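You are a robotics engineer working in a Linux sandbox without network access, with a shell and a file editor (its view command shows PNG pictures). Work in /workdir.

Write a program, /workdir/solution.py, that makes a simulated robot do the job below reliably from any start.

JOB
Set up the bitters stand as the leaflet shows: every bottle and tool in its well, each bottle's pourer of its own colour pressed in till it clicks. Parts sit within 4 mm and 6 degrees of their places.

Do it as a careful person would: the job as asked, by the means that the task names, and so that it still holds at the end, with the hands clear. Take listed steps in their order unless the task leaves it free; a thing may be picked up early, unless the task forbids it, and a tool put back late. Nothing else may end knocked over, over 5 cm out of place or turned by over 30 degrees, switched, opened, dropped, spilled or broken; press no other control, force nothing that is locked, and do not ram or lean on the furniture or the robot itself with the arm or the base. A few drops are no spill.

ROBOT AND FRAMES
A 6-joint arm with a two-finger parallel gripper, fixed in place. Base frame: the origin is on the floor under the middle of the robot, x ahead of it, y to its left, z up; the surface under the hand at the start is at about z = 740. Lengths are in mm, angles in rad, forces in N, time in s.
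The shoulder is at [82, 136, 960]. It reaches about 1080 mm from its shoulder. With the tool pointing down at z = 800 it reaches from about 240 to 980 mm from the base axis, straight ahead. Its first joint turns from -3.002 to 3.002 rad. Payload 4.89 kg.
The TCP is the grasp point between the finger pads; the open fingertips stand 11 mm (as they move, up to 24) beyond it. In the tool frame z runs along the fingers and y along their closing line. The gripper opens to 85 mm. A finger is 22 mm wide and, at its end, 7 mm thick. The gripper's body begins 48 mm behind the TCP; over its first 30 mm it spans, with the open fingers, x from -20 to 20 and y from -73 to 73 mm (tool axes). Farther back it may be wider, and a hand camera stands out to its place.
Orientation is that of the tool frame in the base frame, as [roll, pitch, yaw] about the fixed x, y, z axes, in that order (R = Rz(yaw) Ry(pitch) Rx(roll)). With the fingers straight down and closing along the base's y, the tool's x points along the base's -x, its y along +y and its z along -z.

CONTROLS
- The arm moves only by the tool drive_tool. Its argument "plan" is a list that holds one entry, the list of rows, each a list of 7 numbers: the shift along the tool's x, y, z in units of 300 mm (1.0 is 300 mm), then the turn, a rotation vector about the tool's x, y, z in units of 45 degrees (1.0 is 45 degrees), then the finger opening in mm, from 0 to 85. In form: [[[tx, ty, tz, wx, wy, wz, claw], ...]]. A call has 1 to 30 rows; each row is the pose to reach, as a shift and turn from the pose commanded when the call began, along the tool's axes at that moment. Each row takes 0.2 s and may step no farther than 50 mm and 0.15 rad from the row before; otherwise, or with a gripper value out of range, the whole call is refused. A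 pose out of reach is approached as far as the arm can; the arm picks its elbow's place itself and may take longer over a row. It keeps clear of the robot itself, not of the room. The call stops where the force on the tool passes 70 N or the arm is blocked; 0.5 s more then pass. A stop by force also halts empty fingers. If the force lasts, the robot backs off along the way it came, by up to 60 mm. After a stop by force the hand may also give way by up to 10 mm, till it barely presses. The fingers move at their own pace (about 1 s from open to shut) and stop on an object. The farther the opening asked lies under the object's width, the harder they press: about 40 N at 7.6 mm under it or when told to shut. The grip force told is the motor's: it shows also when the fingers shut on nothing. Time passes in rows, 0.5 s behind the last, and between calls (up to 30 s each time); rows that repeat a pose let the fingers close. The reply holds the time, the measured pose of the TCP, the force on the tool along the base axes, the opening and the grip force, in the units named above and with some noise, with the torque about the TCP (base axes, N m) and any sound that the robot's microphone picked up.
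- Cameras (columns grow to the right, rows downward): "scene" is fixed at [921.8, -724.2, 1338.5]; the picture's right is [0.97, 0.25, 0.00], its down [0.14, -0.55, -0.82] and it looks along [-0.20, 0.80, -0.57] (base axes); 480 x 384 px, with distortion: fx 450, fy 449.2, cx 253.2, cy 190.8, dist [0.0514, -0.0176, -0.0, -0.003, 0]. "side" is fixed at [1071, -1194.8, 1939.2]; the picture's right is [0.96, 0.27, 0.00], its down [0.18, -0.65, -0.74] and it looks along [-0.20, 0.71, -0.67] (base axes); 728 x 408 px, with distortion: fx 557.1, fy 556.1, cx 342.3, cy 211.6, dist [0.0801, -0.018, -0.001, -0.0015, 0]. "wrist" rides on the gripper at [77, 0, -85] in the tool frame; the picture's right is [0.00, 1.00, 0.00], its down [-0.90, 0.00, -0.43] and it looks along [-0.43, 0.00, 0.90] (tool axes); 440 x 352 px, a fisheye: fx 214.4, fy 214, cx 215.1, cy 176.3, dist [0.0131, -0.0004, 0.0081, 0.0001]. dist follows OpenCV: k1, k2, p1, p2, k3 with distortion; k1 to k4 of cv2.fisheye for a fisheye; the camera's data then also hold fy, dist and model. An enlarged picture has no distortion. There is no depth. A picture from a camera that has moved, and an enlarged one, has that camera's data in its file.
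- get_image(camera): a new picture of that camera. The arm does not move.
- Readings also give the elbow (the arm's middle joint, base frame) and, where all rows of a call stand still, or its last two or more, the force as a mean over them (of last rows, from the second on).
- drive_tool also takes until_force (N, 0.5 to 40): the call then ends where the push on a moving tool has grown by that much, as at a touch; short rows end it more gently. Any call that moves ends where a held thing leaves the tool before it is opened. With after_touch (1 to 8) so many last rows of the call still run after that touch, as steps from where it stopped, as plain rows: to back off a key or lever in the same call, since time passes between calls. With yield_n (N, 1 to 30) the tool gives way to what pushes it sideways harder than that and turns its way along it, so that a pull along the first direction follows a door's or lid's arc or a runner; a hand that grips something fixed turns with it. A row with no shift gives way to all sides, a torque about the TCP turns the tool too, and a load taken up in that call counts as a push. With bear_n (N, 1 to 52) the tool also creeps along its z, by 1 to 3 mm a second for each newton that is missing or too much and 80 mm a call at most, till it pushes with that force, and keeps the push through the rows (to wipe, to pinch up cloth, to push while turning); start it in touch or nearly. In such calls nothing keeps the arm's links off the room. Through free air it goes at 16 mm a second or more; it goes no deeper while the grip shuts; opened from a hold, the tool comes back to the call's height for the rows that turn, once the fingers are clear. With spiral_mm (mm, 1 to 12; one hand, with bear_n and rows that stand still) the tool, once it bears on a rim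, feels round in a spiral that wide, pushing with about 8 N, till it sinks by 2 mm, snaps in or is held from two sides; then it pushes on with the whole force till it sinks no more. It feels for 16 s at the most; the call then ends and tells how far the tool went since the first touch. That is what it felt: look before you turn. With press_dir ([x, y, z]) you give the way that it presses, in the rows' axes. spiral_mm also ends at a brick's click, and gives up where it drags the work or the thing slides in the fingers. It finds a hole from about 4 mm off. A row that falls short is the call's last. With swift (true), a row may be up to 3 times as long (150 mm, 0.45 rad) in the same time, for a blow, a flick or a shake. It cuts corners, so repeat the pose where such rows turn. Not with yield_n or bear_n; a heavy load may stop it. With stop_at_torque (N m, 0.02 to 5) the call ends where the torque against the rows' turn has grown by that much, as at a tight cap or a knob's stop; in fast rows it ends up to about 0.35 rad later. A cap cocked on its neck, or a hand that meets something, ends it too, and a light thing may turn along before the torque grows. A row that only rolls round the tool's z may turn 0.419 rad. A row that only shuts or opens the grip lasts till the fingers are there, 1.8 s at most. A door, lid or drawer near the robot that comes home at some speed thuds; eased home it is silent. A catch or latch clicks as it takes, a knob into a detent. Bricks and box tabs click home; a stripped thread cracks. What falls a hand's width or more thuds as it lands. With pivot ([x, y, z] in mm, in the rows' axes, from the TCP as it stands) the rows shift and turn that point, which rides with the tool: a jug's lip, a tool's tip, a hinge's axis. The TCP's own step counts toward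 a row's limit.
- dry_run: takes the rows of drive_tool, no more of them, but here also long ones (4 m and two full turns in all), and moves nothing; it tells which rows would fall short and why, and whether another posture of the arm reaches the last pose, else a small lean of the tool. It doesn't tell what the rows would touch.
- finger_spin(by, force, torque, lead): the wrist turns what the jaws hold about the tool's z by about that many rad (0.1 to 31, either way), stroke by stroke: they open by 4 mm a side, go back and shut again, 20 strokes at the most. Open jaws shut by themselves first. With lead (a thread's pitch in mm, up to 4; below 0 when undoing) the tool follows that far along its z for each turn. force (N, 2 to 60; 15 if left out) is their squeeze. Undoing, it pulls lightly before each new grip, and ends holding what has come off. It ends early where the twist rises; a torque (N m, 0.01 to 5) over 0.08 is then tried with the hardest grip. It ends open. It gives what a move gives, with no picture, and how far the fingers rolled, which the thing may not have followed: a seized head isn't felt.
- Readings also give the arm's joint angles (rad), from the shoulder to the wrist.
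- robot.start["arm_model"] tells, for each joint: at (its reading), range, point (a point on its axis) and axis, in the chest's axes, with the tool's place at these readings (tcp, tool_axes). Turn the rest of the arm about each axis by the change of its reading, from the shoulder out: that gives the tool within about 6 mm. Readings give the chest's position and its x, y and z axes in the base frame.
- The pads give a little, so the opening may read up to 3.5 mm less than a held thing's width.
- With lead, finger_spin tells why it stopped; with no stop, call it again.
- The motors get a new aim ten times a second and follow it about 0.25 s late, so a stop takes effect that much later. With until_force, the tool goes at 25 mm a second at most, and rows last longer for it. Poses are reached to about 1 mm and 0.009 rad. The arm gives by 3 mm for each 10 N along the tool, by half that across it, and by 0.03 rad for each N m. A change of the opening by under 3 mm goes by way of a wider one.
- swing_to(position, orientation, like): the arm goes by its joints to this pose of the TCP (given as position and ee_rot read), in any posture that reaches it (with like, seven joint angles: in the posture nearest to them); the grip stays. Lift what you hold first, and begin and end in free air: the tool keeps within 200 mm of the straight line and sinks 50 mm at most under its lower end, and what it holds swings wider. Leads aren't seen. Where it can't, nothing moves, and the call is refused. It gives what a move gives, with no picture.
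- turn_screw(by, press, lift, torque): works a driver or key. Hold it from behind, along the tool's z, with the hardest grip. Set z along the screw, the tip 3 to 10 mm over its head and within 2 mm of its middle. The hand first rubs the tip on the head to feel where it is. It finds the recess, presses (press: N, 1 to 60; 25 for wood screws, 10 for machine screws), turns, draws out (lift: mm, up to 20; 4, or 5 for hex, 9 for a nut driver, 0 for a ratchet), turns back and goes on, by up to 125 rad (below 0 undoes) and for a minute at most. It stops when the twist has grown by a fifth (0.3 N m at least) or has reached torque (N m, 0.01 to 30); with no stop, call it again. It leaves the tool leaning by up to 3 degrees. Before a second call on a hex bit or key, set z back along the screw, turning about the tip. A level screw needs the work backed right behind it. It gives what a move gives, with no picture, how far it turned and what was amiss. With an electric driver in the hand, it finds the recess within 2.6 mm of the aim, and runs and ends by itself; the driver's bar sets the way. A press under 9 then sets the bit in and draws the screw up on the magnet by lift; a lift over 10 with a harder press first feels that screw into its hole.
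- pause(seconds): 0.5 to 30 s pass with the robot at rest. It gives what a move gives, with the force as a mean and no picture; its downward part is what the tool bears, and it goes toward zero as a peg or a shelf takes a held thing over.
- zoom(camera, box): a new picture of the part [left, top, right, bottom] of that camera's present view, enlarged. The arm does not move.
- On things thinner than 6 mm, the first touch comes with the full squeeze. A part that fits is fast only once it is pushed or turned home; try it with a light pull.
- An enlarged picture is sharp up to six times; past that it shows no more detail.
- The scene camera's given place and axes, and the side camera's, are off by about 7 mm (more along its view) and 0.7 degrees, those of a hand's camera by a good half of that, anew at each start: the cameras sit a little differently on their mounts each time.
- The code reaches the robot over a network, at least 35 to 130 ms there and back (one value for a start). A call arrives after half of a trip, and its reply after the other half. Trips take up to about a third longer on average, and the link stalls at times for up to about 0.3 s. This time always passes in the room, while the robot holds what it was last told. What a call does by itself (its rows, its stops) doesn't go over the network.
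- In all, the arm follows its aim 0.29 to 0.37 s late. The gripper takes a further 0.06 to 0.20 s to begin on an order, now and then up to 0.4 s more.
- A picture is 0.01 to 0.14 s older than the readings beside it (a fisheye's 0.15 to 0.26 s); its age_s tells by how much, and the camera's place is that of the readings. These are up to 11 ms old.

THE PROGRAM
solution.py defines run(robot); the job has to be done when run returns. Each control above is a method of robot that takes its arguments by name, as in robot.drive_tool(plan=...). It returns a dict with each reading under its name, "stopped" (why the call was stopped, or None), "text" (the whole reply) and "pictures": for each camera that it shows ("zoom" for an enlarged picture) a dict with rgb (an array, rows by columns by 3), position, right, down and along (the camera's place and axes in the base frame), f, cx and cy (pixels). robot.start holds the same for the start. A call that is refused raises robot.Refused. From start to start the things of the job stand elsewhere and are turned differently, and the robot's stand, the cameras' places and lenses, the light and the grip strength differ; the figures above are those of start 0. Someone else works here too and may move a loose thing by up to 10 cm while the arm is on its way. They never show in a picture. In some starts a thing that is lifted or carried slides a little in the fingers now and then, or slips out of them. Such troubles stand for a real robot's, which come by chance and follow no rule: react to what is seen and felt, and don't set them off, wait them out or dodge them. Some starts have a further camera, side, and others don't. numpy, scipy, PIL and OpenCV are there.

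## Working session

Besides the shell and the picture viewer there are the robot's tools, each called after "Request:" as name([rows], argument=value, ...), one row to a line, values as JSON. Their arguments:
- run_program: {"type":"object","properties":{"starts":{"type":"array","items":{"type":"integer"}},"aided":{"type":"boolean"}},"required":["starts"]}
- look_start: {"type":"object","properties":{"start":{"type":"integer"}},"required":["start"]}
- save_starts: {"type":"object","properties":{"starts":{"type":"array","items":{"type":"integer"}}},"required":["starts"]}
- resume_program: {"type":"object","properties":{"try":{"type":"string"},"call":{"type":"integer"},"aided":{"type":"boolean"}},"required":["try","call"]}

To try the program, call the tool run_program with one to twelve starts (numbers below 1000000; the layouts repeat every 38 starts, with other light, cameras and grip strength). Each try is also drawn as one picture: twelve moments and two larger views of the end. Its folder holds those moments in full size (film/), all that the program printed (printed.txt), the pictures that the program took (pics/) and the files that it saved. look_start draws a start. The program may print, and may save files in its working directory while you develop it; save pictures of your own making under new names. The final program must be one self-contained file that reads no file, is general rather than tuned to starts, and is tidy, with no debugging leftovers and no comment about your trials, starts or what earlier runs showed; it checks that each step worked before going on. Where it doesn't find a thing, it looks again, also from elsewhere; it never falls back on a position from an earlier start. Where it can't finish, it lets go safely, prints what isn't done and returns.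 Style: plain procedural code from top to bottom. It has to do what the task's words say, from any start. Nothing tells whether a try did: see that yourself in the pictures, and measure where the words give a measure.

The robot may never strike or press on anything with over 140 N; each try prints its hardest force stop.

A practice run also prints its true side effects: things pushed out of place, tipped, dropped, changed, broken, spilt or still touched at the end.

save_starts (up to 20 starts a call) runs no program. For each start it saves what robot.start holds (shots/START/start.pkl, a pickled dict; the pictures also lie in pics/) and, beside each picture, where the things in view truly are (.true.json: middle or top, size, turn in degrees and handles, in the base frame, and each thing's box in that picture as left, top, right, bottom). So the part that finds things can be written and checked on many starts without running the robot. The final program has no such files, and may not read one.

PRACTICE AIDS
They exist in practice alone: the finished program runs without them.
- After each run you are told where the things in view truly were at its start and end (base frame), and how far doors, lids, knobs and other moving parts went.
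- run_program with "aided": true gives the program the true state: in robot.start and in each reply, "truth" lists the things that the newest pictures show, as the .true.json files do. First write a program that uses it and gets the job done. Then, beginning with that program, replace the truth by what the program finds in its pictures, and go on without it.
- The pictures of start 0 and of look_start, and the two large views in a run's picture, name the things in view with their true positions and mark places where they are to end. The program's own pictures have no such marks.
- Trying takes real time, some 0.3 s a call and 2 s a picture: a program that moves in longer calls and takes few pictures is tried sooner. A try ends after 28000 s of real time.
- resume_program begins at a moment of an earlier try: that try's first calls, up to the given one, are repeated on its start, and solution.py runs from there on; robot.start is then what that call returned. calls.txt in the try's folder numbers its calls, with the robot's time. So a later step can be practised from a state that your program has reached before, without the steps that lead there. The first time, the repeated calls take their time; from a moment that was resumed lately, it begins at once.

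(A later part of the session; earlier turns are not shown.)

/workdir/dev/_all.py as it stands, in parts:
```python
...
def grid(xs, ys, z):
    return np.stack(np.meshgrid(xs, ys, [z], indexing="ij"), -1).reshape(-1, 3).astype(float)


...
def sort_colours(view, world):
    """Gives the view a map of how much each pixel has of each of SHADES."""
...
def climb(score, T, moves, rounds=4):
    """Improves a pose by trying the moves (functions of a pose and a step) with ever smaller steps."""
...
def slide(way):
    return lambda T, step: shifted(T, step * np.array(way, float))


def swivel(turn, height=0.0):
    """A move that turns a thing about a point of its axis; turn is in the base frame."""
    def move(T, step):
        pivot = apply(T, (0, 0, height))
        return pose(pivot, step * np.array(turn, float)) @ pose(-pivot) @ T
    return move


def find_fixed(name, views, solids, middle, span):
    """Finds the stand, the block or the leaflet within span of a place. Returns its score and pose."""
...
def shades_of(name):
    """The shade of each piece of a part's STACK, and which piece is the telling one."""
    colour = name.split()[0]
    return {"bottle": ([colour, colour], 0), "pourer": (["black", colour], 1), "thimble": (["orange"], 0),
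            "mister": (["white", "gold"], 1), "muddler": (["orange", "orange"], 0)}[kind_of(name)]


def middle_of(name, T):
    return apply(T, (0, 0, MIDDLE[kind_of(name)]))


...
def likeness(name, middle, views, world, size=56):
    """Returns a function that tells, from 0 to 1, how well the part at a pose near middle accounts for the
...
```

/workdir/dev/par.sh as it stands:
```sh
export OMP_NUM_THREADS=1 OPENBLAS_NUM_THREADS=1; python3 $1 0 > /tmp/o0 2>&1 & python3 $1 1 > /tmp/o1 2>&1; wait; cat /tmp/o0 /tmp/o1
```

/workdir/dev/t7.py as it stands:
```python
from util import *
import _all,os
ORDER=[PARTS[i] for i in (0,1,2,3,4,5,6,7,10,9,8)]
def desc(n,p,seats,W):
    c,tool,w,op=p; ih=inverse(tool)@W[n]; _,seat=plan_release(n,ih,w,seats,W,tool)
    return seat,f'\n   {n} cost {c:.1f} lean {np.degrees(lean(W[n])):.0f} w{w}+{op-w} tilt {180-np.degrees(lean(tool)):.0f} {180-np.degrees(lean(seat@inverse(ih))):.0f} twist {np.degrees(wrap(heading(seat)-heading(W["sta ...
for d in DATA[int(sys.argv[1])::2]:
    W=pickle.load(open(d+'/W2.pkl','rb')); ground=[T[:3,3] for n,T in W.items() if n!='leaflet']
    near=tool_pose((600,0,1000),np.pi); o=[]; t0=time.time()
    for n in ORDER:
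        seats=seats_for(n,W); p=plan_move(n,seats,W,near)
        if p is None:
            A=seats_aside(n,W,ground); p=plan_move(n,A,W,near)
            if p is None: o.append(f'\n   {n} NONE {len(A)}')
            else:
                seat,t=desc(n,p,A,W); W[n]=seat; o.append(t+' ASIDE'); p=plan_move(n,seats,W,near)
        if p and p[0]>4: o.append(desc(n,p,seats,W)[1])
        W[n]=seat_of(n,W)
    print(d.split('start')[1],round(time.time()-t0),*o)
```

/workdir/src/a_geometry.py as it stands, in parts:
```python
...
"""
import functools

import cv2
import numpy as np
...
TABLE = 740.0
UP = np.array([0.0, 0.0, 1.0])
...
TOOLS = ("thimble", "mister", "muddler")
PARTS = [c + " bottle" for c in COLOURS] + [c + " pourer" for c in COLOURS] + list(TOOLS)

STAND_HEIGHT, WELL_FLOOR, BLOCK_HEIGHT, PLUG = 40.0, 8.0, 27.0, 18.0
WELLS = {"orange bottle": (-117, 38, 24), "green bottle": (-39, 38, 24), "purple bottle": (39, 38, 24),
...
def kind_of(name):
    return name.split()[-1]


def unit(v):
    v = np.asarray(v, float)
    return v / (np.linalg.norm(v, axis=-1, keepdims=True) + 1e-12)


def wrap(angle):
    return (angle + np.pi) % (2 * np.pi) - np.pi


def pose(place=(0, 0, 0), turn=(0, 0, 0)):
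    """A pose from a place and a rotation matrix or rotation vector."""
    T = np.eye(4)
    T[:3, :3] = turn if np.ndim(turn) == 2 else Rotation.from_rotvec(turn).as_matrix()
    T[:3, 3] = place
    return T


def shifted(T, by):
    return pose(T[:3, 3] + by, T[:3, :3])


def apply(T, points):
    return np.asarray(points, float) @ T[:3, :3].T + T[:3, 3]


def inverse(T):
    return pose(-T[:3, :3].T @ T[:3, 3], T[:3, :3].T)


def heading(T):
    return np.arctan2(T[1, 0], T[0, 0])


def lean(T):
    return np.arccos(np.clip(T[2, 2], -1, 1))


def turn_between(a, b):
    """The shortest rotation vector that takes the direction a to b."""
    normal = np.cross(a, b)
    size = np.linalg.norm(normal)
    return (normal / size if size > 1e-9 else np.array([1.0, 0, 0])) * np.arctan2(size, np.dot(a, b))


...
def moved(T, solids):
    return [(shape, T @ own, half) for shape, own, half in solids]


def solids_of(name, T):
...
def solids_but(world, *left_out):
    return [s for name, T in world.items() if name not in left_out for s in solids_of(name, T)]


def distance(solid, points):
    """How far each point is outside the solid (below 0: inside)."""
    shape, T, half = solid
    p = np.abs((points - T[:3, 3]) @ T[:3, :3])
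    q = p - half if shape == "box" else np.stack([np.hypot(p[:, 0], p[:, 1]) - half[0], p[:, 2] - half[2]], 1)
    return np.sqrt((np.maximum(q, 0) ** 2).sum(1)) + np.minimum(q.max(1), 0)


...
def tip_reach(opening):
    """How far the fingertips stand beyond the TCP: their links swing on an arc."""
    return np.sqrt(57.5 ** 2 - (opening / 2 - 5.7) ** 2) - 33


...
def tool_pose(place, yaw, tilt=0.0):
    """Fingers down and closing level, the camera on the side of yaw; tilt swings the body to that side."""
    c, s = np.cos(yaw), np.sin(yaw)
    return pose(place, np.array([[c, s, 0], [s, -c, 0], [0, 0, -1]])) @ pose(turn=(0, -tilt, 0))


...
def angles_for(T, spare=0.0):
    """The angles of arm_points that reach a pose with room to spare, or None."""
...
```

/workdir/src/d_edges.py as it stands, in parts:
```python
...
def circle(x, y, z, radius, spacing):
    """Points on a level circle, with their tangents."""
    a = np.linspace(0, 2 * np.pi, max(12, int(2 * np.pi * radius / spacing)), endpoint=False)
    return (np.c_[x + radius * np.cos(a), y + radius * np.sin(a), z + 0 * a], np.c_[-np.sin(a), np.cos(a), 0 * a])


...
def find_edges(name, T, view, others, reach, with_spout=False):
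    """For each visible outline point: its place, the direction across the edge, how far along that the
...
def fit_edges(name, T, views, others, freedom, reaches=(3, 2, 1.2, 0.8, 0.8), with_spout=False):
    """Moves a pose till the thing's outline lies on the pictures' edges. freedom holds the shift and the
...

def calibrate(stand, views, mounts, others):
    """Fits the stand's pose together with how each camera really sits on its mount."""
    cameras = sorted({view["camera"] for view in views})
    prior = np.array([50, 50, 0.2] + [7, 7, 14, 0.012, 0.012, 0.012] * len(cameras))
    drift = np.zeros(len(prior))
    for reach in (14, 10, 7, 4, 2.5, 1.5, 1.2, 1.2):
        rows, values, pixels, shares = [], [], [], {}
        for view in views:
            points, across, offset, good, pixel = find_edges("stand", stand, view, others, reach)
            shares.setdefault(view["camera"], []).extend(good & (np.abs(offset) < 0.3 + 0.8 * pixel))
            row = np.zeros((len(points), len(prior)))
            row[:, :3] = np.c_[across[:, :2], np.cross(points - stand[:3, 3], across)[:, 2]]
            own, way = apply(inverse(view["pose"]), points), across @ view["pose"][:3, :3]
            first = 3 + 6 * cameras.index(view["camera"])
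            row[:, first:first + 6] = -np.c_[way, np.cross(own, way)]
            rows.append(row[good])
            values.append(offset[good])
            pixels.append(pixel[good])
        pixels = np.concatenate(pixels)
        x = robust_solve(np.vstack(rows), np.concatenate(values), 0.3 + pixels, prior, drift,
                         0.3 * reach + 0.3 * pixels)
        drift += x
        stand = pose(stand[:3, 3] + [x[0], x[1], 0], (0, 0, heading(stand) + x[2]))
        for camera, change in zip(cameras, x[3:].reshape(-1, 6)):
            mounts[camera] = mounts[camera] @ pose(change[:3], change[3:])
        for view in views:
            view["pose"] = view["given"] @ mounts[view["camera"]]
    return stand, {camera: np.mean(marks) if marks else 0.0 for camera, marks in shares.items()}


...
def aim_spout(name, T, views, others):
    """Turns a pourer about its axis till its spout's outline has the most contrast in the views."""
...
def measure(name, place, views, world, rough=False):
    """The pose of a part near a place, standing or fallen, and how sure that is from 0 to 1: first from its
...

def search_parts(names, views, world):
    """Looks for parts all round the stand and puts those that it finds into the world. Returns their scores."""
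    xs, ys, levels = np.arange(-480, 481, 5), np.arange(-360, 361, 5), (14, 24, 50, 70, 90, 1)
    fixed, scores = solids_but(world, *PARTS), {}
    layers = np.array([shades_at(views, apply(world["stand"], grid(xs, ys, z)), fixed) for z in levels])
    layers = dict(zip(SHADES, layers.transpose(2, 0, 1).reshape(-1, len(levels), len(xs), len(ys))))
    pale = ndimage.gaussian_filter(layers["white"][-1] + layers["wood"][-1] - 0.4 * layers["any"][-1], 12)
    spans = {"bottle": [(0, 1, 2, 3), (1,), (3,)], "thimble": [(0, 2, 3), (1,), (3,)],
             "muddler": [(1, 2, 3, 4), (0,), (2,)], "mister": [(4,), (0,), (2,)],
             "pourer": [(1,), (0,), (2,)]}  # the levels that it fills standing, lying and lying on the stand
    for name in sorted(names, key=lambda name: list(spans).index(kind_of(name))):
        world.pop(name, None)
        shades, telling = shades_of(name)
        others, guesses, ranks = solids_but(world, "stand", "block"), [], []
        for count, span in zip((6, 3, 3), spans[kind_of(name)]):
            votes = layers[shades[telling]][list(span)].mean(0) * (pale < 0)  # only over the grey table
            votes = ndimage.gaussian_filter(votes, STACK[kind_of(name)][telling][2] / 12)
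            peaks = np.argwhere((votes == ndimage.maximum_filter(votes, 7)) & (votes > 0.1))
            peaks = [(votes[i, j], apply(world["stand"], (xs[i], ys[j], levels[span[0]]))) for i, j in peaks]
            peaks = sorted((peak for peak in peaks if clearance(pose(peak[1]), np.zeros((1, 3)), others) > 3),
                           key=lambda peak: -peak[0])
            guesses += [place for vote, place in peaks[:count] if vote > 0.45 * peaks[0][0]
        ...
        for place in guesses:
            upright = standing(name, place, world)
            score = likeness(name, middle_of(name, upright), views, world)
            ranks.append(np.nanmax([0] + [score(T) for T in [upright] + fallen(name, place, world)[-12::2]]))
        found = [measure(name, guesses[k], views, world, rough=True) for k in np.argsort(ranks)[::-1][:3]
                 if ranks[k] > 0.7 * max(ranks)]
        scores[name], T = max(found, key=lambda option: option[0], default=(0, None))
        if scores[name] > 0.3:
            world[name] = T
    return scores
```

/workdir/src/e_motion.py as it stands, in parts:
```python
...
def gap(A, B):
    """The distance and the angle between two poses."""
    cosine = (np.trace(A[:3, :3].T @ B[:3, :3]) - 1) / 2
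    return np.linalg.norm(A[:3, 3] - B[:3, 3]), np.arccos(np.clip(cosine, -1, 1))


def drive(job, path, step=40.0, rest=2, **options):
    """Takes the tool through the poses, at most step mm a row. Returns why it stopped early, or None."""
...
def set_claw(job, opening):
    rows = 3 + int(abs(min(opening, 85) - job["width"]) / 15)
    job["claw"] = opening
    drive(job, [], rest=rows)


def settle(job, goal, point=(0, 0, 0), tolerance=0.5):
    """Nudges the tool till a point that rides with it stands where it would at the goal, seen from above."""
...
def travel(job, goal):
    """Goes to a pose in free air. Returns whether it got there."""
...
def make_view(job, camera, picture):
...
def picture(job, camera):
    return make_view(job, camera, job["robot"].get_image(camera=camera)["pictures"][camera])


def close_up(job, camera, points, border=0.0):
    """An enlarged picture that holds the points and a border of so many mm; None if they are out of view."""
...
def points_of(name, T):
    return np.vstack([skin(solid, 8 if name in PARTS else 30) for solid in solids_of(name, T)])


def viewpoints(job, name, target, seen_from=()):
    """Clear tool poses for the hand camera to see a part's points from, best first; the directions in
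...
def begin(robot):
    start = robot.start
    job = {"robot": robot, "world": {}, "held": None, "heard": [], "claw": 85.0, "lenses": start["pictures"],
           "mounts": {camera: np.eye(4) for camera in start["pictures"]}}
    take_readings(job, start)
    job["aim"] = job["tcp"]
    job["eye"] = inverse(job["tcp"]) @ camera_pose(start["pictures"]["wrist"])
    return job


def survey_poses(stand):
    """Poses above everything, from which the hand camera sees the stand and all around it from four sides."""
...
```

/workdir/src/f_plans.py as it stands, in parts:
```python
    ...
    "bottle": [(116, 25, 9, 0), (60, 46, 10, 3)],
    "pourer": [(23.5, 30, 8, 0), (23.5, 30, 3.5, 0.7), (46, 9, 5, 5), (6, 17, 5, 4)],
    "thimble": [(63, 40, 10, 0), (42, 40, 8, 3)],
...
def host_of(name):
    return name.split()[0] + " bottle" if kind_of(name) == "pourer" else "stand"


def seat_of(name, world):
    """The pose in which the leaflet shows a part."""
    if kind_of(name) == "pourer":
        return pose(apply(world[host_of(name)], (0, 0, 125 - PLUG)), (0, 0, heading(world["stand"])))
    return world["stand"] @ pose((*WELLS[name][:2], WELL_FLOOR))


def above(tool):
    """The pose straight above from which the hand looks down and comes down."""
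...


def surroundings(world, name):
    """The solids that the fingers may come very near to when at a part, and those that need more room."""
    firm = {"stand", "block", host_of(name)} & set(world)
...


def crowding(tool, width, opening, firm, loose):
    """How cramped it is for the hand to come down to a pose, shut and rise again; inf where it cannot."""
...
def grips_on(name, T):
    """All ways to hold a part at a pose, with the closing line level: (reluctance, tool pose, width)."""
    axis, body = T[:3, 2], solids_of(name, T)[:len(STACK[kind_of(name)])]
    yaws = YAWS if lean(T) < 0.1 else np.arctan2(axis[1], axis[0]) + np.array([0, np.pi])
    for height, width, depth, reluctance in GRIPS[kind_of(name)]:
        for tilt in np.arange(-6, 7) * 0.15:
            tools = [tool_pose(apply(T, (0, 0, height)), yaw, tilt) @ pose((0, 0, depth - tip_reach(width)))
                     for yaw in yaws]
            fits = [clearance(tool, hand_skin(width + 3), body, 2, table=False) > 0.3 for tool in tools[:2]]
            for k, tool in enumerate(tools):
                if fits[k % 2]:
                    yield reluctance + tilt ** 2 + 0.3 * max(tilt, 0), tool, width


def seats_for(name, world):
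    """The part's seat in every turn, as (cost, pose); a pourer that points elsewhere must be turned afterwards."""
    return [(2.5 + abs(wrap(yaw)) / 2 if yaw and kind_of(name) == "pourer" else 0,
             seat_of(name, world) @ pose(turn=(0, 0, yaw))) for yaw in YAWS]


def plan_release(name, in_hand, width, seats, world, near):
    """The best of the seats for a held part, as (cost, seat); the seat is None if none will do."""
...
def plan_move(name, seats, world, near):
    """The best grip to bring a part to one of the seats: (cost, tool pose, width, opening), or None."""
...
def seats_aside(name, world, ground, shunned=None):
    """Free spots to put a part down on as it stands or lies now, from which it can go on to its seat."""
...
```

```bash
cd /workdir && python3 - <<'E'
s=open('src/f_plans.py').read()
s=s.replace(', (46, 9, 5, 5), (6, 17, 5, 4)]',', (46, 9, 5, 5)]')
s=s.replace('''                    yield reluctance + tilt ** 2 + 0.3 * max(tilt, 0), tool, width
''','''                    yield reluctance + tilt ** 2 + 0.3 * max(tilt, 0), tool, width
    if kind_of(name) == "pourer" and lean(T) > 1:  # where there is no room beside it: by the faces of the collar's rim
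        for y in (axis, -axis):
            down = unit(axis * axis[2] - UP)
            for tilt in (0, 0.15, -0.15, 0.3, -0.3):
                tool = pose(apply(T, (0, 0, 24.3)), np.c_[np.cross(y, down), y, down]) @ pose(turn=(0, tilt, 0))
                yield 3 + 2 * abs(tilt), tool @ pose((0, 0, -10.2 - tip_reach(12))), 12
''')
open('src/f_plans.py','w').write(s)
E
cat > src/g_job.py <<'E'


# ---------------------------------------------------------------- keeping track of things

def look(job, camera, points=None, border=0.0):
    """A list with a new picture, enlarged on the points if there are any; empty if the camera cannot show them."""
    if camera not in job["mounts"]:
        return []
    view = picture(job, camera) if points is None else close_up(job, camera, points, border)
    return [sort_colours(view, job["world"])] if view else []


def survey(job, enlarged=False):
    """Pictures of the whole table from all round the stand, and on request enlarged ones of the stand."""
    views, target = [], points_of("stand", job["world"]["stand"])
    poses = survey_poses(job["world"]["stand"])
    if poses and gap(job["tcp"], poses[-1])[1] < gap(job["tcp"], poses[0])[1]:
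        poses.reverse()
    for k, T in enumerate(poses):
        travel(job, T)
        for camera in ("wrist", "scene") if k in (0, len(poses) - 1) else ("wrist",):
            views += look(job, camera) + (look(job, camera, target, 40) if enlarged else [])
    return views


def locate_fixed(name, views, world, middle, span):
    """Searches for the stand, the block or the leaflet. Returns its pose and the share of outline confirmed."""
    others = solids_but(world, name)
    T = find_fixed(name, views, [] if name == "stand" else others, middle, span)[1]
    return fit_edges(name, T, views, others, (20, 20, 1e-3, 1e-5, 1e-5, 0.1), (14, 10, 7, 5, 3, 2))


def find_stand(job):
    """Finds the stand and learns from it how the cameras sit. Returns the pictures taken, or None."""
    world = job["world"]
    views = [sort_colours(make_view(job, camera, shot), {}) for camera, shot in job["lenses"].items()]
    drive(job, [shifted(job["aim"], max(0, TABLE + 315 - job["aim"][2, 3]) * UP)])
    for bearing in (0.0, -0.5, 0.5, 0.0):
        guesses = [find_fixed("stand", [view], [], (650, 0), 450) for view in views]
        world["stand"] = max((T for _, T in guesses), key=lambda T: sum(
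            score ** 2 for score, other in guesses if gap(T, other)[0] < 60 and gap(T, other)[1] < 0.2))
        job["mounts"] = {camera: np.eye(4) for camera in job["lenses"]}
        views = survey(job, enlarged=True)
        by_hand, by_scene = ([view for view in views if view["camera"] == camera] for camera in ("wrist", "scene"))
        stand = find_fixed("stand", by_hand, [], world["stand"][:3, 3], 60)[1]
        if by_scene:
            seen = find_fixed("stand", by_scene, [], stand[:3, 3], 70)[1]
            ways = [unit(apply(inverse(by_scene[0]["pose"]) @ T, STAND_HEIGHT * UP)) for T in (seen, stand)]
            job["mounts"]["scene"] = pose(turn=turn_between(*ways))
        world["stand"], shares = calibrate(stand, [view for view in views if "model" not in view], job["mounts"])
        if shares.get("wrist", 0) > 0.7:
            job["mounts"] = {camera: job["mounts"][camera] for camera in shares if shares[camera] > 0.6}
            return [sort_colours(dict(view, pose=view["given"] @ job["mounts"][view["camera"]]), world)
                    for view in views if view["camera"] in job["mounts"]]
        world.clear()
        job["mounts"] = {camera: np.eye(4) for camera in job["lenses"]}
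        travel(job, tool_pose((600 * np.cos(bearing), 600 * np.sin(bearing), TABLE + 400), bearing + np.pi))
        views = [view for camera in job["lenses"] for view in look(job, camera)]
    return None


def take_stock(job):
    """Finds everything on the table. Returns whether the stand is there."""
    world, views = job["world"], find_stand(job)
    if views is None:
        return False
    for name in ("leaflet", "block"):
        T, share = locate_fixed(name, views, world, world["stand"][:3, 3], 450)
        if share > (0.25 if name == "leaflet" else 0.5):
            world[name] = T
    scores = search_parts(PARTS, [sort_colours(view, world) for view in views], world)
    for name in PARTS:
        if name in world and scores[name] < 0.55 and not examine(job, name):
            search_again(job, [name])
    job["ground"] = [T[:3, 3] for name, T in world.items() if name != "leaflet"]
    job["ground"] += list(apply(world["stand"], grid((-155, 155), (-80, 80), 0)))
    return True


def search_again(job, names):
    """Searches the whole table for parts that are not where they were."""
    views = survey(job)
    check_fixed(job, views)
    search_parts(set(names) | set(check_parts(job, views)), views, job["world"])


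def check_fixed(job, views):
    """Follows the stand, the block and the leaflet, with what stands in them, if they have been moved."""
    world = job["world"]
    for name in [name for name in world if name not in PARTS]:
        share = fit_edges(name, world[name], views, solids_but(world, name), (1, 1, 1e-3, 1e-5, 1e-5, 0.005), (3, 2))[1]
        if share < 0.45:
            T, better = locate_fixed(name, views, world, world[name][:3, 3], 130)
            if better > max(0.55, share + 0.2):
                body, change = solids_of(name, world[name])[0], T @ inverse(world[name])
                for other in [name] + [part for part in PARTS if part in world and part != job["held"]]:
                    if other == name or distance(body, world[other][None, :3, 3] * [1, 1, 0] + (TABLE + 9) * UP)[0] < 0:
                        world[other] = change @ world[other]


def check_parts(job, views):
    """The loose parts that the views do not show where they were."""
    world, lost = job["world"], []
    for name in PARTS:
        if name in world and name != job["held"] and name not in job["seated"]:
            score = likeness(name, middle_of(name, world[name]), views, world)
            here = score(world[name])
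            best, T = climb(lambda T: np.nan_to_num(score(T)), world[name], [slide((8, 0, 0)), slide((0, 8, 0))], 2)
            if here < 0.25 or gap(T, world[name])[0] > 10 and best > here + 0.15:
                lost.append(name)
    return lost


def watch(job):
    """Looks round for things that have been moved and finds them again. Returns whether there were any."""
    world, before = job["world"], dict(job["world"])
    views = look(job, "wrist") + look(job, "scene")
    check_fixed(job, views)
    lost = check_parts(job, views)
    if lost:
        scores = search_parts(lost, views, world)
        if min(scores.values()) < 0.55 and not job["held"]:
            search_again(job, lost)
    return any(gap(before[name], world[name])[0] > 6 for name in before)


def study(job, name, views):
    """Adds a close picture of a part to the views and measures it anew. Returns whether its pose is sure."""
    world = job["world"]
    views += look(job, "wrist", points_of(name, world[name]), 20)
    sureness, T = measure(name, middle_of(name, world[name]), views[-3:], world)
    if sureness > 0.4:
        world[name] = T
    return sureness > (0.7 if len(views) < 2 else 0.5) and (len(views) > 1 or lean(T) < 0.01)


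def change_viewpoint(job, name, views):
    target = points_of(name, job["world"][name])
    ways = [unit(target.mean(0) - view["pose"][:3, 3]) for view in views]
    return any(travel(job, T) for T in itertools.islice(viewpoints(job, name, target, ways), 6))


def examine(job, name, views=None):
    """Looks at a part from up to three sides. Returns whether it is there."""
    views = [] if views is None else views
    while len(views) < 3:
        count = len(views)
        if change_viewpoint(job, name, views) and study(job, name, views):
            return True
        if len(views) == count:
            break
    return False


def is_on_seat(name, world):
    if name not in world or host_of(name) not in world:
        return False
    return lean(world[name]) < 0.06 and gap(world[name], seat_of(name, world))[0] < 3.5


def spout_error(name, world):
    return wrap(heading(world["stand"]) - heading(world[name]))


# ---------------------------------------------------------------- handling a part

def reach_for(job, name, choose):
    """Brings the hand above a part and measures it from there. choose(sure) gives a plan as plan_move does.
    Returns the plan that holds now (or None), and whether the part has been seen well."""
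    views, sure, stay = [], False, None
    for _ in range(8):
        plan = choose(sure)
        if sure and (plan is None or stay is job["aim"] and all(np.less(gap(above(plan[1]), stay), (30, 0.3)))):
            return plan, True
        if not (plan and (sure or not views) and ready_hand(job, plan)):
            if len(views) > 3 or not change_viewpoint(job, name, views):
                break
        stay, before = job["aim"], job["world"][name]
        watch(job)
        if gap(before, job["world"][name])[0] > 6:
            views, sure = [], False
        elif stay is job["aim"]:
            sure = study(job, name, views)
    return None, False


def ready_hand(job, plan):
    if not travel(job, above(plan[1])):
        return False
    set_claw(job, plan[3])
    return True


def rise(job):
    drive(job, [above(job["aim"])], step=20, rest=3)


def grip(job, name, plan):
    """Comes down on a part and shuts the fingers on it. Returns whether they hold it; if not, the hand is clear."""
    _, tool, width, opening = plan
    drive(job, [above(tool)], rest=1)
    set_claw(job, opening)
    for height in (32, 0):
        goal = shifted(tool, height * UP)
        if drive(job, [goal], step=12, until_force=8) and gap(job["tcp"], goal)[0] > 3:
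            rise(job)
            return False
        settle(job, goal, tip_reach(width) * UP, 0.8 if opening > width + 12 else 0.4)
    set_claw(job, 0)
    if not -5 < job["width"] - width < 7 or job["width"] < 3:
        let_go(job, opening)
        return False
    held = inverse(job["tcp"]) @ job["world"][name]
    job["held"], job["in_hand"] = name, held
    job["pinch"] = apply(inverse(job["world"][name]) @ tool, (tip_reach(width) - 6) * UP)
    job["in_hand"] = shifted(held, (0, -apply(held, job["pinch"])[1], 0))
    return True


def let_go(job, opening):
    """Opens the fingers and takes the hand up."""
    if job["held"] and job["width"] > 3:
        job["world"][job["held"]] = job["tcp"] @ job["in_hand"]
    job["held"] = None
    set_claw(job, min(opening, 85))
    rise(job)


def check_hold(job, also=()):
    """Measures how the part lies in the fingers now. Returns the picture, or nothing if the part is gone."""
    name, world = job["held"], job["world"]
    if job["width"] < 3:
        return []
    world[name] = job["tcp"] @ job["in_hand"]
    views = look(job, "wrist", np.vstack([points_of(name, world[name]), *also]), 12)
    sureness, T = fit_held(name, views, world, job["tcp"], job["pinch"])
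    if sureness < 0.5 or gap(T, world[name])[0] > 3:
        both = views + look(job, "scene", points_of(name, world[name]), 25)
        sureness, T = fit_held(name, views, {**world, name: fit_held(name, both, world, job["tcp"], job["pinch"])[1]},
                               job["tcp"], job["pinch"])
    if sureness > 0.3:
        world[name], job["in_hand"] = T, inverse(job["tcp"]) @ T
    return views


def carry(job, seats, depth):
    """Takes the held part to just over one of the seats(), which is depth deep. Returns that seat, or None."""
    name, world, seat = job["held"], job["world"], None
    host = host_of(name)
    for _ in range(5):
        views = check_hold(job, [] if seat is None or not depth else [circle(*seat[:2, 3], seat[2, 3] + depth, 30, 8)[0]])
        if not views:
            return None
        there = seat is not None and np.linalg.norm((world[name] - seat)[:2, 3]) < 25
        moved_meanwhile = watch(job) if seat is None or depth else False
        if there and depth and not moved_meanwhile:
            world[host] = fit_edges(host, world[host], views, solids_but(world, host), (1, 1, 0.1, 1e-5, 1e-5, 1e-4),
                                    (2.5, 1.5, 1, 0.8))[0]
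        seat = plan_release(name, job["in_hand"], job["width"], seats(), world, job["tcp"])[1]
        if seat is None:
            return None
        goal = shifted(seat, (depth + 22) * UP) @ inverse(job["in_hand"])
        if there and not moved_meanwhile and all(np.less(gap(goal, job["tcp"]), (30, 0.3))):
            return seat
        if not travel(job, goal):
            seat = None
    return None


def lower(job, seat, force, beyond=3.0, **options):
    """Takes the held part straight down to the seat's height till it is stopped. Returns how much is left."""
    left = (job["tcp"] @ job["in_hand"] - seat)[2, 3]
    drive(job, [shifted(job["aim"], -(left + beyond) * UP)], step=5, until_force=force, **options)
    return (job["tcp"] @ job["in_hand"] - seat)[2, 3]


def insert(job, seat, depth):
    """Lowers the held part into its well or neck, feeling round if it meets the rim. Returns whether it is in."""
    offsets = [np.zeros(3)] + [point for radius in (1.4, 2.8) for point in circle(0, 0, 0, radius, 2)[0][::2]]
    for count, offset in enumerate(offsets):
        start = shifted(seat, offset + (depth + 3) * UP) @ inverse(job["in_hand"])
        if count:
            drive(job, [shifted(job["aim"], (start[2, 3] - job["tcp"][2, 3] + 1) * UP)], rest=1)
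        if count % 4 == 1:
            check_hold(job)
            start = shifted(seat, offset + (depth + 3) * UP) @ inverse(job["in_hand"])
        drive(job, [start], step=10, rest=1)
        settle(job, start, job["in_hand"][:3, 3], 0.35)
        left = lower(job, seat, 4)
        if job["width"] < 3:
            return False
        if left < depth - 5:
            if left > 3:
                lower(job, seat, 9, yield_n=2)
            return True
    return False


def press(job, name):
    """Presses a pourer, held by its collar, into the neck till it clicks."""
    seat = seat_of(name, job["world"])
    for force in (12, 16):
        if any("snap" in sound or "click" in sound for sound in job["heard"]):
            break
        lower(job, seat, force, beyond=2 + 0.7 * force)
    if any("snap" in sound or "click" in sound for sound in job["heard"]):
        job["clicked"].add(name)


def move_part(job, name, plan, seats, depth):
    """Picks a part up by the plan and sets it on one of the seats(). Returns whether all went as planned."""
    world, origin = job["world"], job["world"][name]
    if not grip(job, name, plan):
        return False
    width, job["heard"] = job["width"], []
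    rise(job)
    seat = carry(job, seats, depth)
    done = seat is not None and (insert(job, seat, depth) if depth else lower(job, seat, 3, beyond=5) < 5)
    if done and depth and kind_of(name) == "pourer":
        if width > 25:
            press(job, name)
        elif job["heard"]:
            job["clicked"].add(name)
    if not done and job["width"] > 3:
        put_back(job, origin)
    slipped = job["width"] < 3
    let_go(job, width + 11)
    if slipped:
        job["robot"].pause(seconds=2)
        search_again(job, [name])
    elif done and depth:
        world[name] = pose(seat[:3, 3], (0, 0, heading(world[name])))
    return done


def put_back(job, origin):
    """Sets the held part down on a free spot, or else where it was."""
    name, world = job["held"], job["world"]
    rise(job)
    spots = seats_aside(name, {**world, name: origin}, job["ground"]) + [(5, origin)]
    seat = plan_release(name, job["in_hand"], job["width"], spots, world, job["tcp"])[1]
    seat = origin if seat is None else seat
    if travel(job, shifted(seat, 30 * UP) @ inverse(job["in_hand"])):
        lower(job, seat, 3, beyond=5)


def plan_twist(name, world, near):
    """A plan as from plan_move for turning a pourer in its bottle and pressing it."""
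    (firm, loose), T = surroundings(world, name), world[name]
    error = spout_error(name, world)
    options = [(cost + 0.5 * gap(tool, near)[1], tool) for cost, tool, width in grips_on(name, T) if width == 30]
    for share in (1, 0.5, 0.25):
        for cost, tool in sorted(options, key=lambda option: option[0])[:120]:
            sweep = [T @ pose(turn=(0, 0, part * share * error)) @ inverse(T) @ tool for part in np.linspace(0, 1, 7)]
            rolls = [angles_for(step, 1) for step in sweep]
            if all(q is not None for q in rolls) and np.abs(np.diff([q[5] for q in rolls])).max() < 1:
                if all(crowding(step, 30, 42, firm, loose) < np.inf for step in sweep):
                    return share * error, tool, 30, 42
    return None


def twist_and_press(job, name):
    """Turns a pourer that stands in its bottle till the spout points as in the leaflet, and presses it home."""
    world = job["world"]
    plan, _ = reach_for(job, name, lambda sure: plan_twist(name, world, job["tcp"]))
    if plan and is_on_seat(name, world) and grip(job, name, plan):
        T, job["heard"] = job["tcp"] @ job["in_hand"], []
        count = int(abs(plan[0]) / 0.1) + 1
        drive(job, [T @ pose(turn=(0, 0, plan[0] * (k + 1) / count)) @ inverse(T) @ job["aim"] for k in range(count)],
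              stop_at_torque=0.6)
        if name not in job["clicked"]:
            press(job, name)
            job["presses"][name] = job["presses"].get(name, 0) + 1
        let_go(job, 42)
        world[name] = pose(T[:3, 3], (0, 0, heading(world[name])))


def make_room(job, name):
    """Puts aside a loose neighbour that keeps the hand from a part."""
    world = job["world"]
    aside = seats_aside(name, world, job["ground"])
    neighbours = sorted((other for other in PARTS if other in world and other != name and not is_on_seat(other, world)),
                        key=lambda other: gap(world[other], world[name])[0])[:3]
    for left_out in [[other] for other in neighbours] + [neighbours[:2], neighbours]:
        without = {other: T for other, T in world.items() if other not in left_out}
        if left_out and any(plan_move(name, seats, without, job["tcp"]) for seats in (seats_for(name, world), aside)):
            for other in left_out:
                spots = seats_aside(other, world, job["ground"], shunned=world[name][:3, 3])
                plan, _ = reach_for(job, other, lambda sure: plan_move(other, spots, world, job["tcp"]))
                if plan:
                    move_part(job, other, plan, lambda: spots, 0)
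                    return


def fetch(job, name):
    """One move of a part: to its seat if the hand can hold it for that, else first to a free spot."""
    world, way = job["world"], {}

    def choose(sure):
        way["aside"] = None
        plan = plan_move(name, seats_for(name, world), world, job["tcp"])
        if sure and (plan is None or plan[0] > 9):
            if "spots" not in way or gap(way["from"], world[name])[1] > 0.3 and lean(world[name]) > 0.1:
                way["spots"], way["from"] = seats_aside(name, world, job["ground"]), world[name]
            other = plan_move(name, way["spots"], world, job["tcp"])
            if other and (plan is None or other[0] < plan[0] - 3):
                plan, way["aside"] = other, way["spots"]
        return plan
    plan, seen = reach_for(job, name, choose)
    if not seen:
        search_again(job, [name])
    elif is_on_seat(name, world):
        return
    elif plan is None:
        make_room(job, name)
    elif way["aside"]:
        move_part(job, name, plan, lambda: way["aside"], 0)
    else:
        depth = PLUG if kind_of(name) == "pourer" else STAND_HEIGHT - WELL_FLOOR
        move_part(job, name, plan, lambda: seats_for(name, world), depth)


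def confirm_seated(job, name):
    """Looks whether a part sits in its place; a pourer must also have clicked and point the leaflet's way."""
    world, views = job["world"], []
    for attempt in range(2):
        sure = examine(job, name, views) if attempt else study(job, name, views)
        pointing = kind_of(name) != "pourer" or abs(spout_error(name, world)) < (0.06 if attempt else 0.04)
        if sure and is_on_seat(name, world) and pointing:
            return kind_of(name) != "pourer" or name in job["clicked"] or job["presses"].get(name, 0) > 1
    if not sure:
        world[name] = shifted(world[name], 4 * UP)
    return False


def set_up(job, name):
    """Gets one part into its place, whatever it takes. Returns whether it is there."""
    world = job["world"]
    for _ in range(8):
        if name not in world:
            search_again(job, [name])
        if name not in world or host_of(name) not in job["seated"] | {"stand"}:
            return False
        if is_on_seat(name, world) and confirm_seated(job, name):
            return True
        if is_on_seat(name, world) and kind_of(name) == "pourer":
            twist_and_press(job, name)
        else:
            fetch(job, name)
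    return False


def review(job):
    """Looks at the whole stand once more and strikes off the parts that are not in their places."""
    world = job["world"]
    views = [view for view in survey(job, enlarged=True) if "model" not in view]
    check_fixed(job, views)
    for name in [name for name in ORDER if name in job["seated"]]:
        sureness, T = measure(name, middle_of(name, world[name]), views, world, rough=True)
        if sureness < 0.45 or not is_on_seat(name, {**world, name: T}):
            if not (examine(job, name) and is_on_seat(name, world)):
                job["seated"].discard(name)
                job["clicked"].discard(name)
                search_again(job, [name])


def run(robot):
    job = begin(robot)
    if not take_stock(job):
        print("Not done: the stand was not found.")
        return
    for _ in range(3):
        for name in ORDER:
            try:
                if name not in job["seated"] and set_up(job, name):
                    job["seated"].add(name)
            except robot.Refused:
                job["aim"] = job["tcp"]
                if job["held"]:
                    put_back(job, job["origin"])
                let_go(job, job["width"] + 11)
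        review(job)
        if len(job["seated"]) == len(ORDER):
            print("Done: all parts are in their places.")
            return
    print("Not done:", ", ".join(name for name in ORDER if name not in job["seated"]))
E
python3 - <<'E'
s=open('/workdir/src/a_geometry.py').read()
s=s.replace('import functools\n','import functools\nimport itertools\n')
s=s.replace('''+ list(TOOLS)
''','''+ list(TOOLS)
ORDER = PARTS[:8] + ["muddler", "mister", "thimble"]  # the leaflet's steps
''')
open('/workdir/src/a_geometry.py','w').write(s)
s=open('/workdir/src/e_motion.py').read()
s=s.replace('''           "mounts": {camera: np.eye(4) for camera in start["pictures"]}}''','''           "mounts": {camera: np.eye(4) for camera in start["pictures"]}, "seated": set(), "clicked": set(),
           "presses": {}}''')
open('/workdir/src/e_motion.py','w').write(s)
s=open('/workdir/src/g_job.py').read()
s=s.replace('''    world, origin = job["world"], job["world"][name]
    if not grip''','''    world = job["world"]
    if not grip''').replace('put_back(job, origin)\n    slipped','put_back(job)\n    slipped').replace('put_back(job, job["origin"])','put_back(job)')
s=s.replace('''def put_back(job, origin):''','def put_back(job):').replace('''    name, world = job["held"], job["world"]
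    rise(job)
    spots''','''    name, world, origin = job["held"], job["world"], job["origin"]
    rise(job)
    spots''').replace('''    job["held"], job["in_hand"] = name, held
''','''    job["held"], job["origin"] = name, job["world"][name]
''')
open('/workdir/src/g_job.py','w').write(s)
s=open('/workdir/src/d_edges.py').read()
s=s.replace('def calibrate(stand, views, mounts, others):','def calibrate(stand, views, mounts):').replace('find_edges("stand", stand, view, others, reach)','find_edges("stand", stand, view, [], reach)')
s=s.replace('''        rows, values, pixels, shares = [], [], [], {}
        for view in views:
''','''        rows, values, pixels, shares = [], [], [], {}
        for view in views:
            view["pose"] = view["given"] @ mounts[view["camera"]]
''').replace('''        for view in views:
            view["pose"] = view["given"] @ mounts[view["camera"]]
    return stand''','''    return stand''')
s=s.replace('''        world.pop(name, None)
        shades, telling = shades_of(name)
        others, guesses, ranks = solids_but(world, "stand", "block"), [], []''','''        shades, telling = shades_of(name)
        others, guesses, ranks = solids_but(world, "stand", "block", name), [], []''')
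s=s.replace('''    fixed, scores = solids_but(world, *PARTS), {}
''','''    fixed, scores = solids_but(world, *PARTS), {}
    last_seen = {name: world.pop(name) for name in names if name in world}
''').replace('''            world[name] = T
    return scores''','''            world[name] = T
    world.update({name: T for name, T in last_seen.items() if name not in world})
    return scores''')
s=s.replace('''def search_parts''','''def fit_held(name, views, world, tool, pinch):
    """The pose of a part in the fingers, which may have slid or swung about the pinch. Returns (sureness, pose)."""
    start, others = world[name], solids_but(world, name)
    likely = likeness(name, middle_of(name, start), views, world)
    x, y, z = tool[:3, :3].T
    moves = [slide(5 * x), slide(5 * z), swivel(0.1 * y, pinch[2])]
    across = apply(inverse(pose(turn=start[:3, :3])), y)
    facing = pose(turn=(0, 0, np.arctan2(across[1], across[0]) - np.pi / 2))  # turns the part's y to the closing line
    freedom = (3, 0.7, 1.5, 0.02, 0.06, 1e-5) if abs(across[2]) < 0.5 else (2, 2, 1, 0.1, 0.1, 1e-5)
    options = []
    for doubt, guess in ((0, start), (0.05, climb(lambda T: np.nan_to_num(likely(T)), start, moves, 3)[1])):
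        T, share = fit_edges(name, guess @ facing, views, others, freedom, (3, 3, 2, 1.2, 0.8, 0.6))
        options.append((share - doubt, T @ inverse(facing)))
    sureness, T = max(options, key=lambda option: option[0])
    return sureness, aim_spout(name, T, views[:1], others) if kind_of(name) == "pourer" else T


def search_parts''')
open('/workdir/src/d_edges.py','w').write(s)
E
cat > dev/aid.py <<'E'


# ---- development only
import pickle, time as _time, traceback as _tb
_N={'bitters stand':'stand','thimble measure':'thimble','citrus mister':'mister','wooden muddler':'muddler','bitters leaflet':'leaflet','pourer block':'block'}
LOG=[]; TRUTH={}; JOB={}; CALLS=[0]
def _note(r):
    for t in r.get('truth') or []:
        n=_N.get(t['name'],t['name'].replace('small ',''))
        if n in PARTS or n in ('stand','block','leaflet'): TRUTH[n]=t
    return r
class Spy:
    def __init__(s,r): s.r=r; s.start=_note(r.start); s.Refused=r.Refused
    def __getattr__(s,k):
        f=getattr(s.r,k)
        def g(**kw):
            CALLS[0]+=1
            try: r=_note(f(**kw))
            except s.Refused as e: _say('REFUSED',k,e); raise
            if k=='drive_tool':
                h=[x for x in r['text'].splitlines() if x.startswith('heard')]
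                if r['stopped'] or h: _say('   ~',str(r['stopped'])[:60],h,np.round(r['position'],1),r['force'],'w',r['gripper_width'])
            return r
        return g
_F=open('trace.txt','w'); _T0=_time.time()
def _say(*a):
    j=JOB.get('job'); print(f"[{CALLS[0]} {j['reply']['t'] if j else 0:.0f}s r{_time.time()-_T0:.0f}]",*a,file=_F,flush=True)
def _err(n,T):
    s=f"{n} {T[:3,3].round(1)} lean {np.degrees(lean(T)):.1f} yaw {np.degrees(heading(T)):.0f}"
    if n in TRUTH:
        t=TRUTH[n]; s+=f" err {(apply(T,(0,0,t['size'][2]/2))-t['centre']).round(1)} tilt {t['tilt']}"+(f" yaw {t['yaw']}" if 'pourer' in n else '')
    return s
def _wrap(name,after=None,before=None):
    f=globals()[name]
    def g(*a,**k):
        if before: _say(name,'>',before(*a))
        r=f(*a,**k)
        if after:
            m=after(r,*a)
            if m is not None: _say(name,m)
        return r
    globals()[name]=g
def _keep(r,job,camera,*a):
    for v in r:
        d={k:x for k,x in v.items() if k not in('lab','shades','rgb')}; d['png']=cv2.imencode('.png',v['rgb'])[1]
        LOG.append(dict(d,call=CALLS[0],truth=dict(TRUTH),world=dict(job['world']),held=job['held'],pinch=job.get('pinch'),width=job['width']))
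np.set_printoptions(suppress=True,linewidth=200)
_wrap('begin',lambda r,*a:JOB.update(job=r))
_wrap('look',_keep)
_wrap('calibrate',lambda r,*a:f"{_err('stand',r[0])} { {k:round(float(v),2) for k,v in r[1].items()} }")
_wrap('locate_fixed',lambda r,n,*a:f"{_err(n,r[0])} {r[1]:.2f}")
_wrap('search_parts',lambda r,names,v,w:''.join(f"\n      {r[n]:.2f} {_err(n,w[n]) if n in w else n}" for n in r))
_wrap('check_parts',lambda r,*a:r or None)
_wrap('measure',lambda r,n,p,v,w:None if len(v)>4 or any('model' in x for x in v) else f"{len(v)}v {r[0]:.2f} {_err(n,r[1])}")
_wrap('fit_held',lambda r,n,v,w,*a:f"{len(v)}v {r[0]:.2f} {_err(n,r[1])} change {(r[1]-w[n])[:3,3].round(1)}")
_wrap('grip',lambda r,job,n,p:f"{r} w{job['width']} tcp err {(job['tcp']-p[1])[:3,3].round(1)}",lambda job,n,p:f"{n} cost {p[0]:.1f} w{p[2]} open {p[3]} tilt {180-np.degrees(lean(p[1])):.0f}")
_wrap('lower',lambda r,job,seat,*a:f"left {r:.1f} xy {(job['tcp']@job['in_hand']-seat)[:2,3].round(1)} F {job['force']} M {job['reply']['ft_torque']}")
_wrap('travel',lambda r,job,g:None if r else 'FAILED')
_wrap('carry',lambda r,*a:'NONE' if r is None else r[:3,3].round(1))
for _n in ('search_again','make_room','twist_and_press','fetch','examine'): _wrap(_n,None,lambda job,n,*a:n)
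for _n in ('put_back','review'): _wrap(_n,None,lambda job:'')
for _n in ('set_up','confirm_seated'): _wrap(_n,lambda r,job,n:f"{n} {r}")
_run=run
def run(robot):
    try: _run(Spy(robot))
    except Exception: _say(_tb.format_exc()); print(_tb.format_exc()[-600:])
    _say('END'); print('calls',CALLS[0],'pictures',len(LOG),'real',round(_time.time()-_T0))
    pickle.dump(LOG,open('log.pkl','wb'))
E
cat src/[a-y]_*.py dev/aid.py > solution.py && python3 -m pyflakes solution.py 2>/dev/null | head; cd dev && python3 util.py && sh par.sh t7.py 2>&1 | grep -v '^[0-9]* [0-9]*$'; df -h /workdir | tail -1
```

```text
0 11 
   purple pourer cost 7.6 lean 66 w30+18 tilt 17 49 twist 75 at [839.  82.]
7 31 
   purple pourer cost 4.2 lean 89 w12+18 tilt 9 9 twist 174 at [461. 156.] ASIDE 
   purple pourer cost 4.6 lean 90 w30+18 tilt 52 38 twist 0 at [665. -33.]
37 12 
   green pourer cost 6.3 lean 37 w30+18 tilt 9 46 twist 0 at [607.  89.]
2 57 
   green pourer NONE 24 
   blue pourer cost 6.4 lean 0 w9+18 tilt 26 26 twist 0 at [894. -70.]
4 54 
   blue pourer cost 0.7 lean 88 w30+18 tilt 0 2 twist -56 at [533. 255.] ASIDE 
   blue pourer cost 4.8 lean 90 w30+18 tilt 52 38 twist 0 at [753.   2.]
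13 43 
   green pourer cost 1.0 lean 85 w30+18 tilt 0 5 twist -41 at [583. 262.] ASIDE 
   green pourer cost 4.6 lean 90 w30+18 tilt 52 38 twist 0 at [678.  94.]
17 20 
   purple pourer cost 3.3 lean 89 w30+11 tilt 26 25 twist 134 at [563. 209.] ASIDE 
   purple pourer cost 4.6 lean 90 w30+18 tilt 34 56 twist 0 at [708. -15.] 
   blue pourer cost 12.4 lean 89 w9+18 tilt 43 46 twist -30 at [763. -71.]
23 40 
   green pourer cost 0.9 lean 90 w30+18 tilt 9 8 twist -100 at [457. 120.] ASIDE 
   green pourer cost 6.0 lean 90 w30+18 tilt 52 38 twist 0 at [690. 159.]
/dev/vda        252G  2.0G   80G   3% /
```

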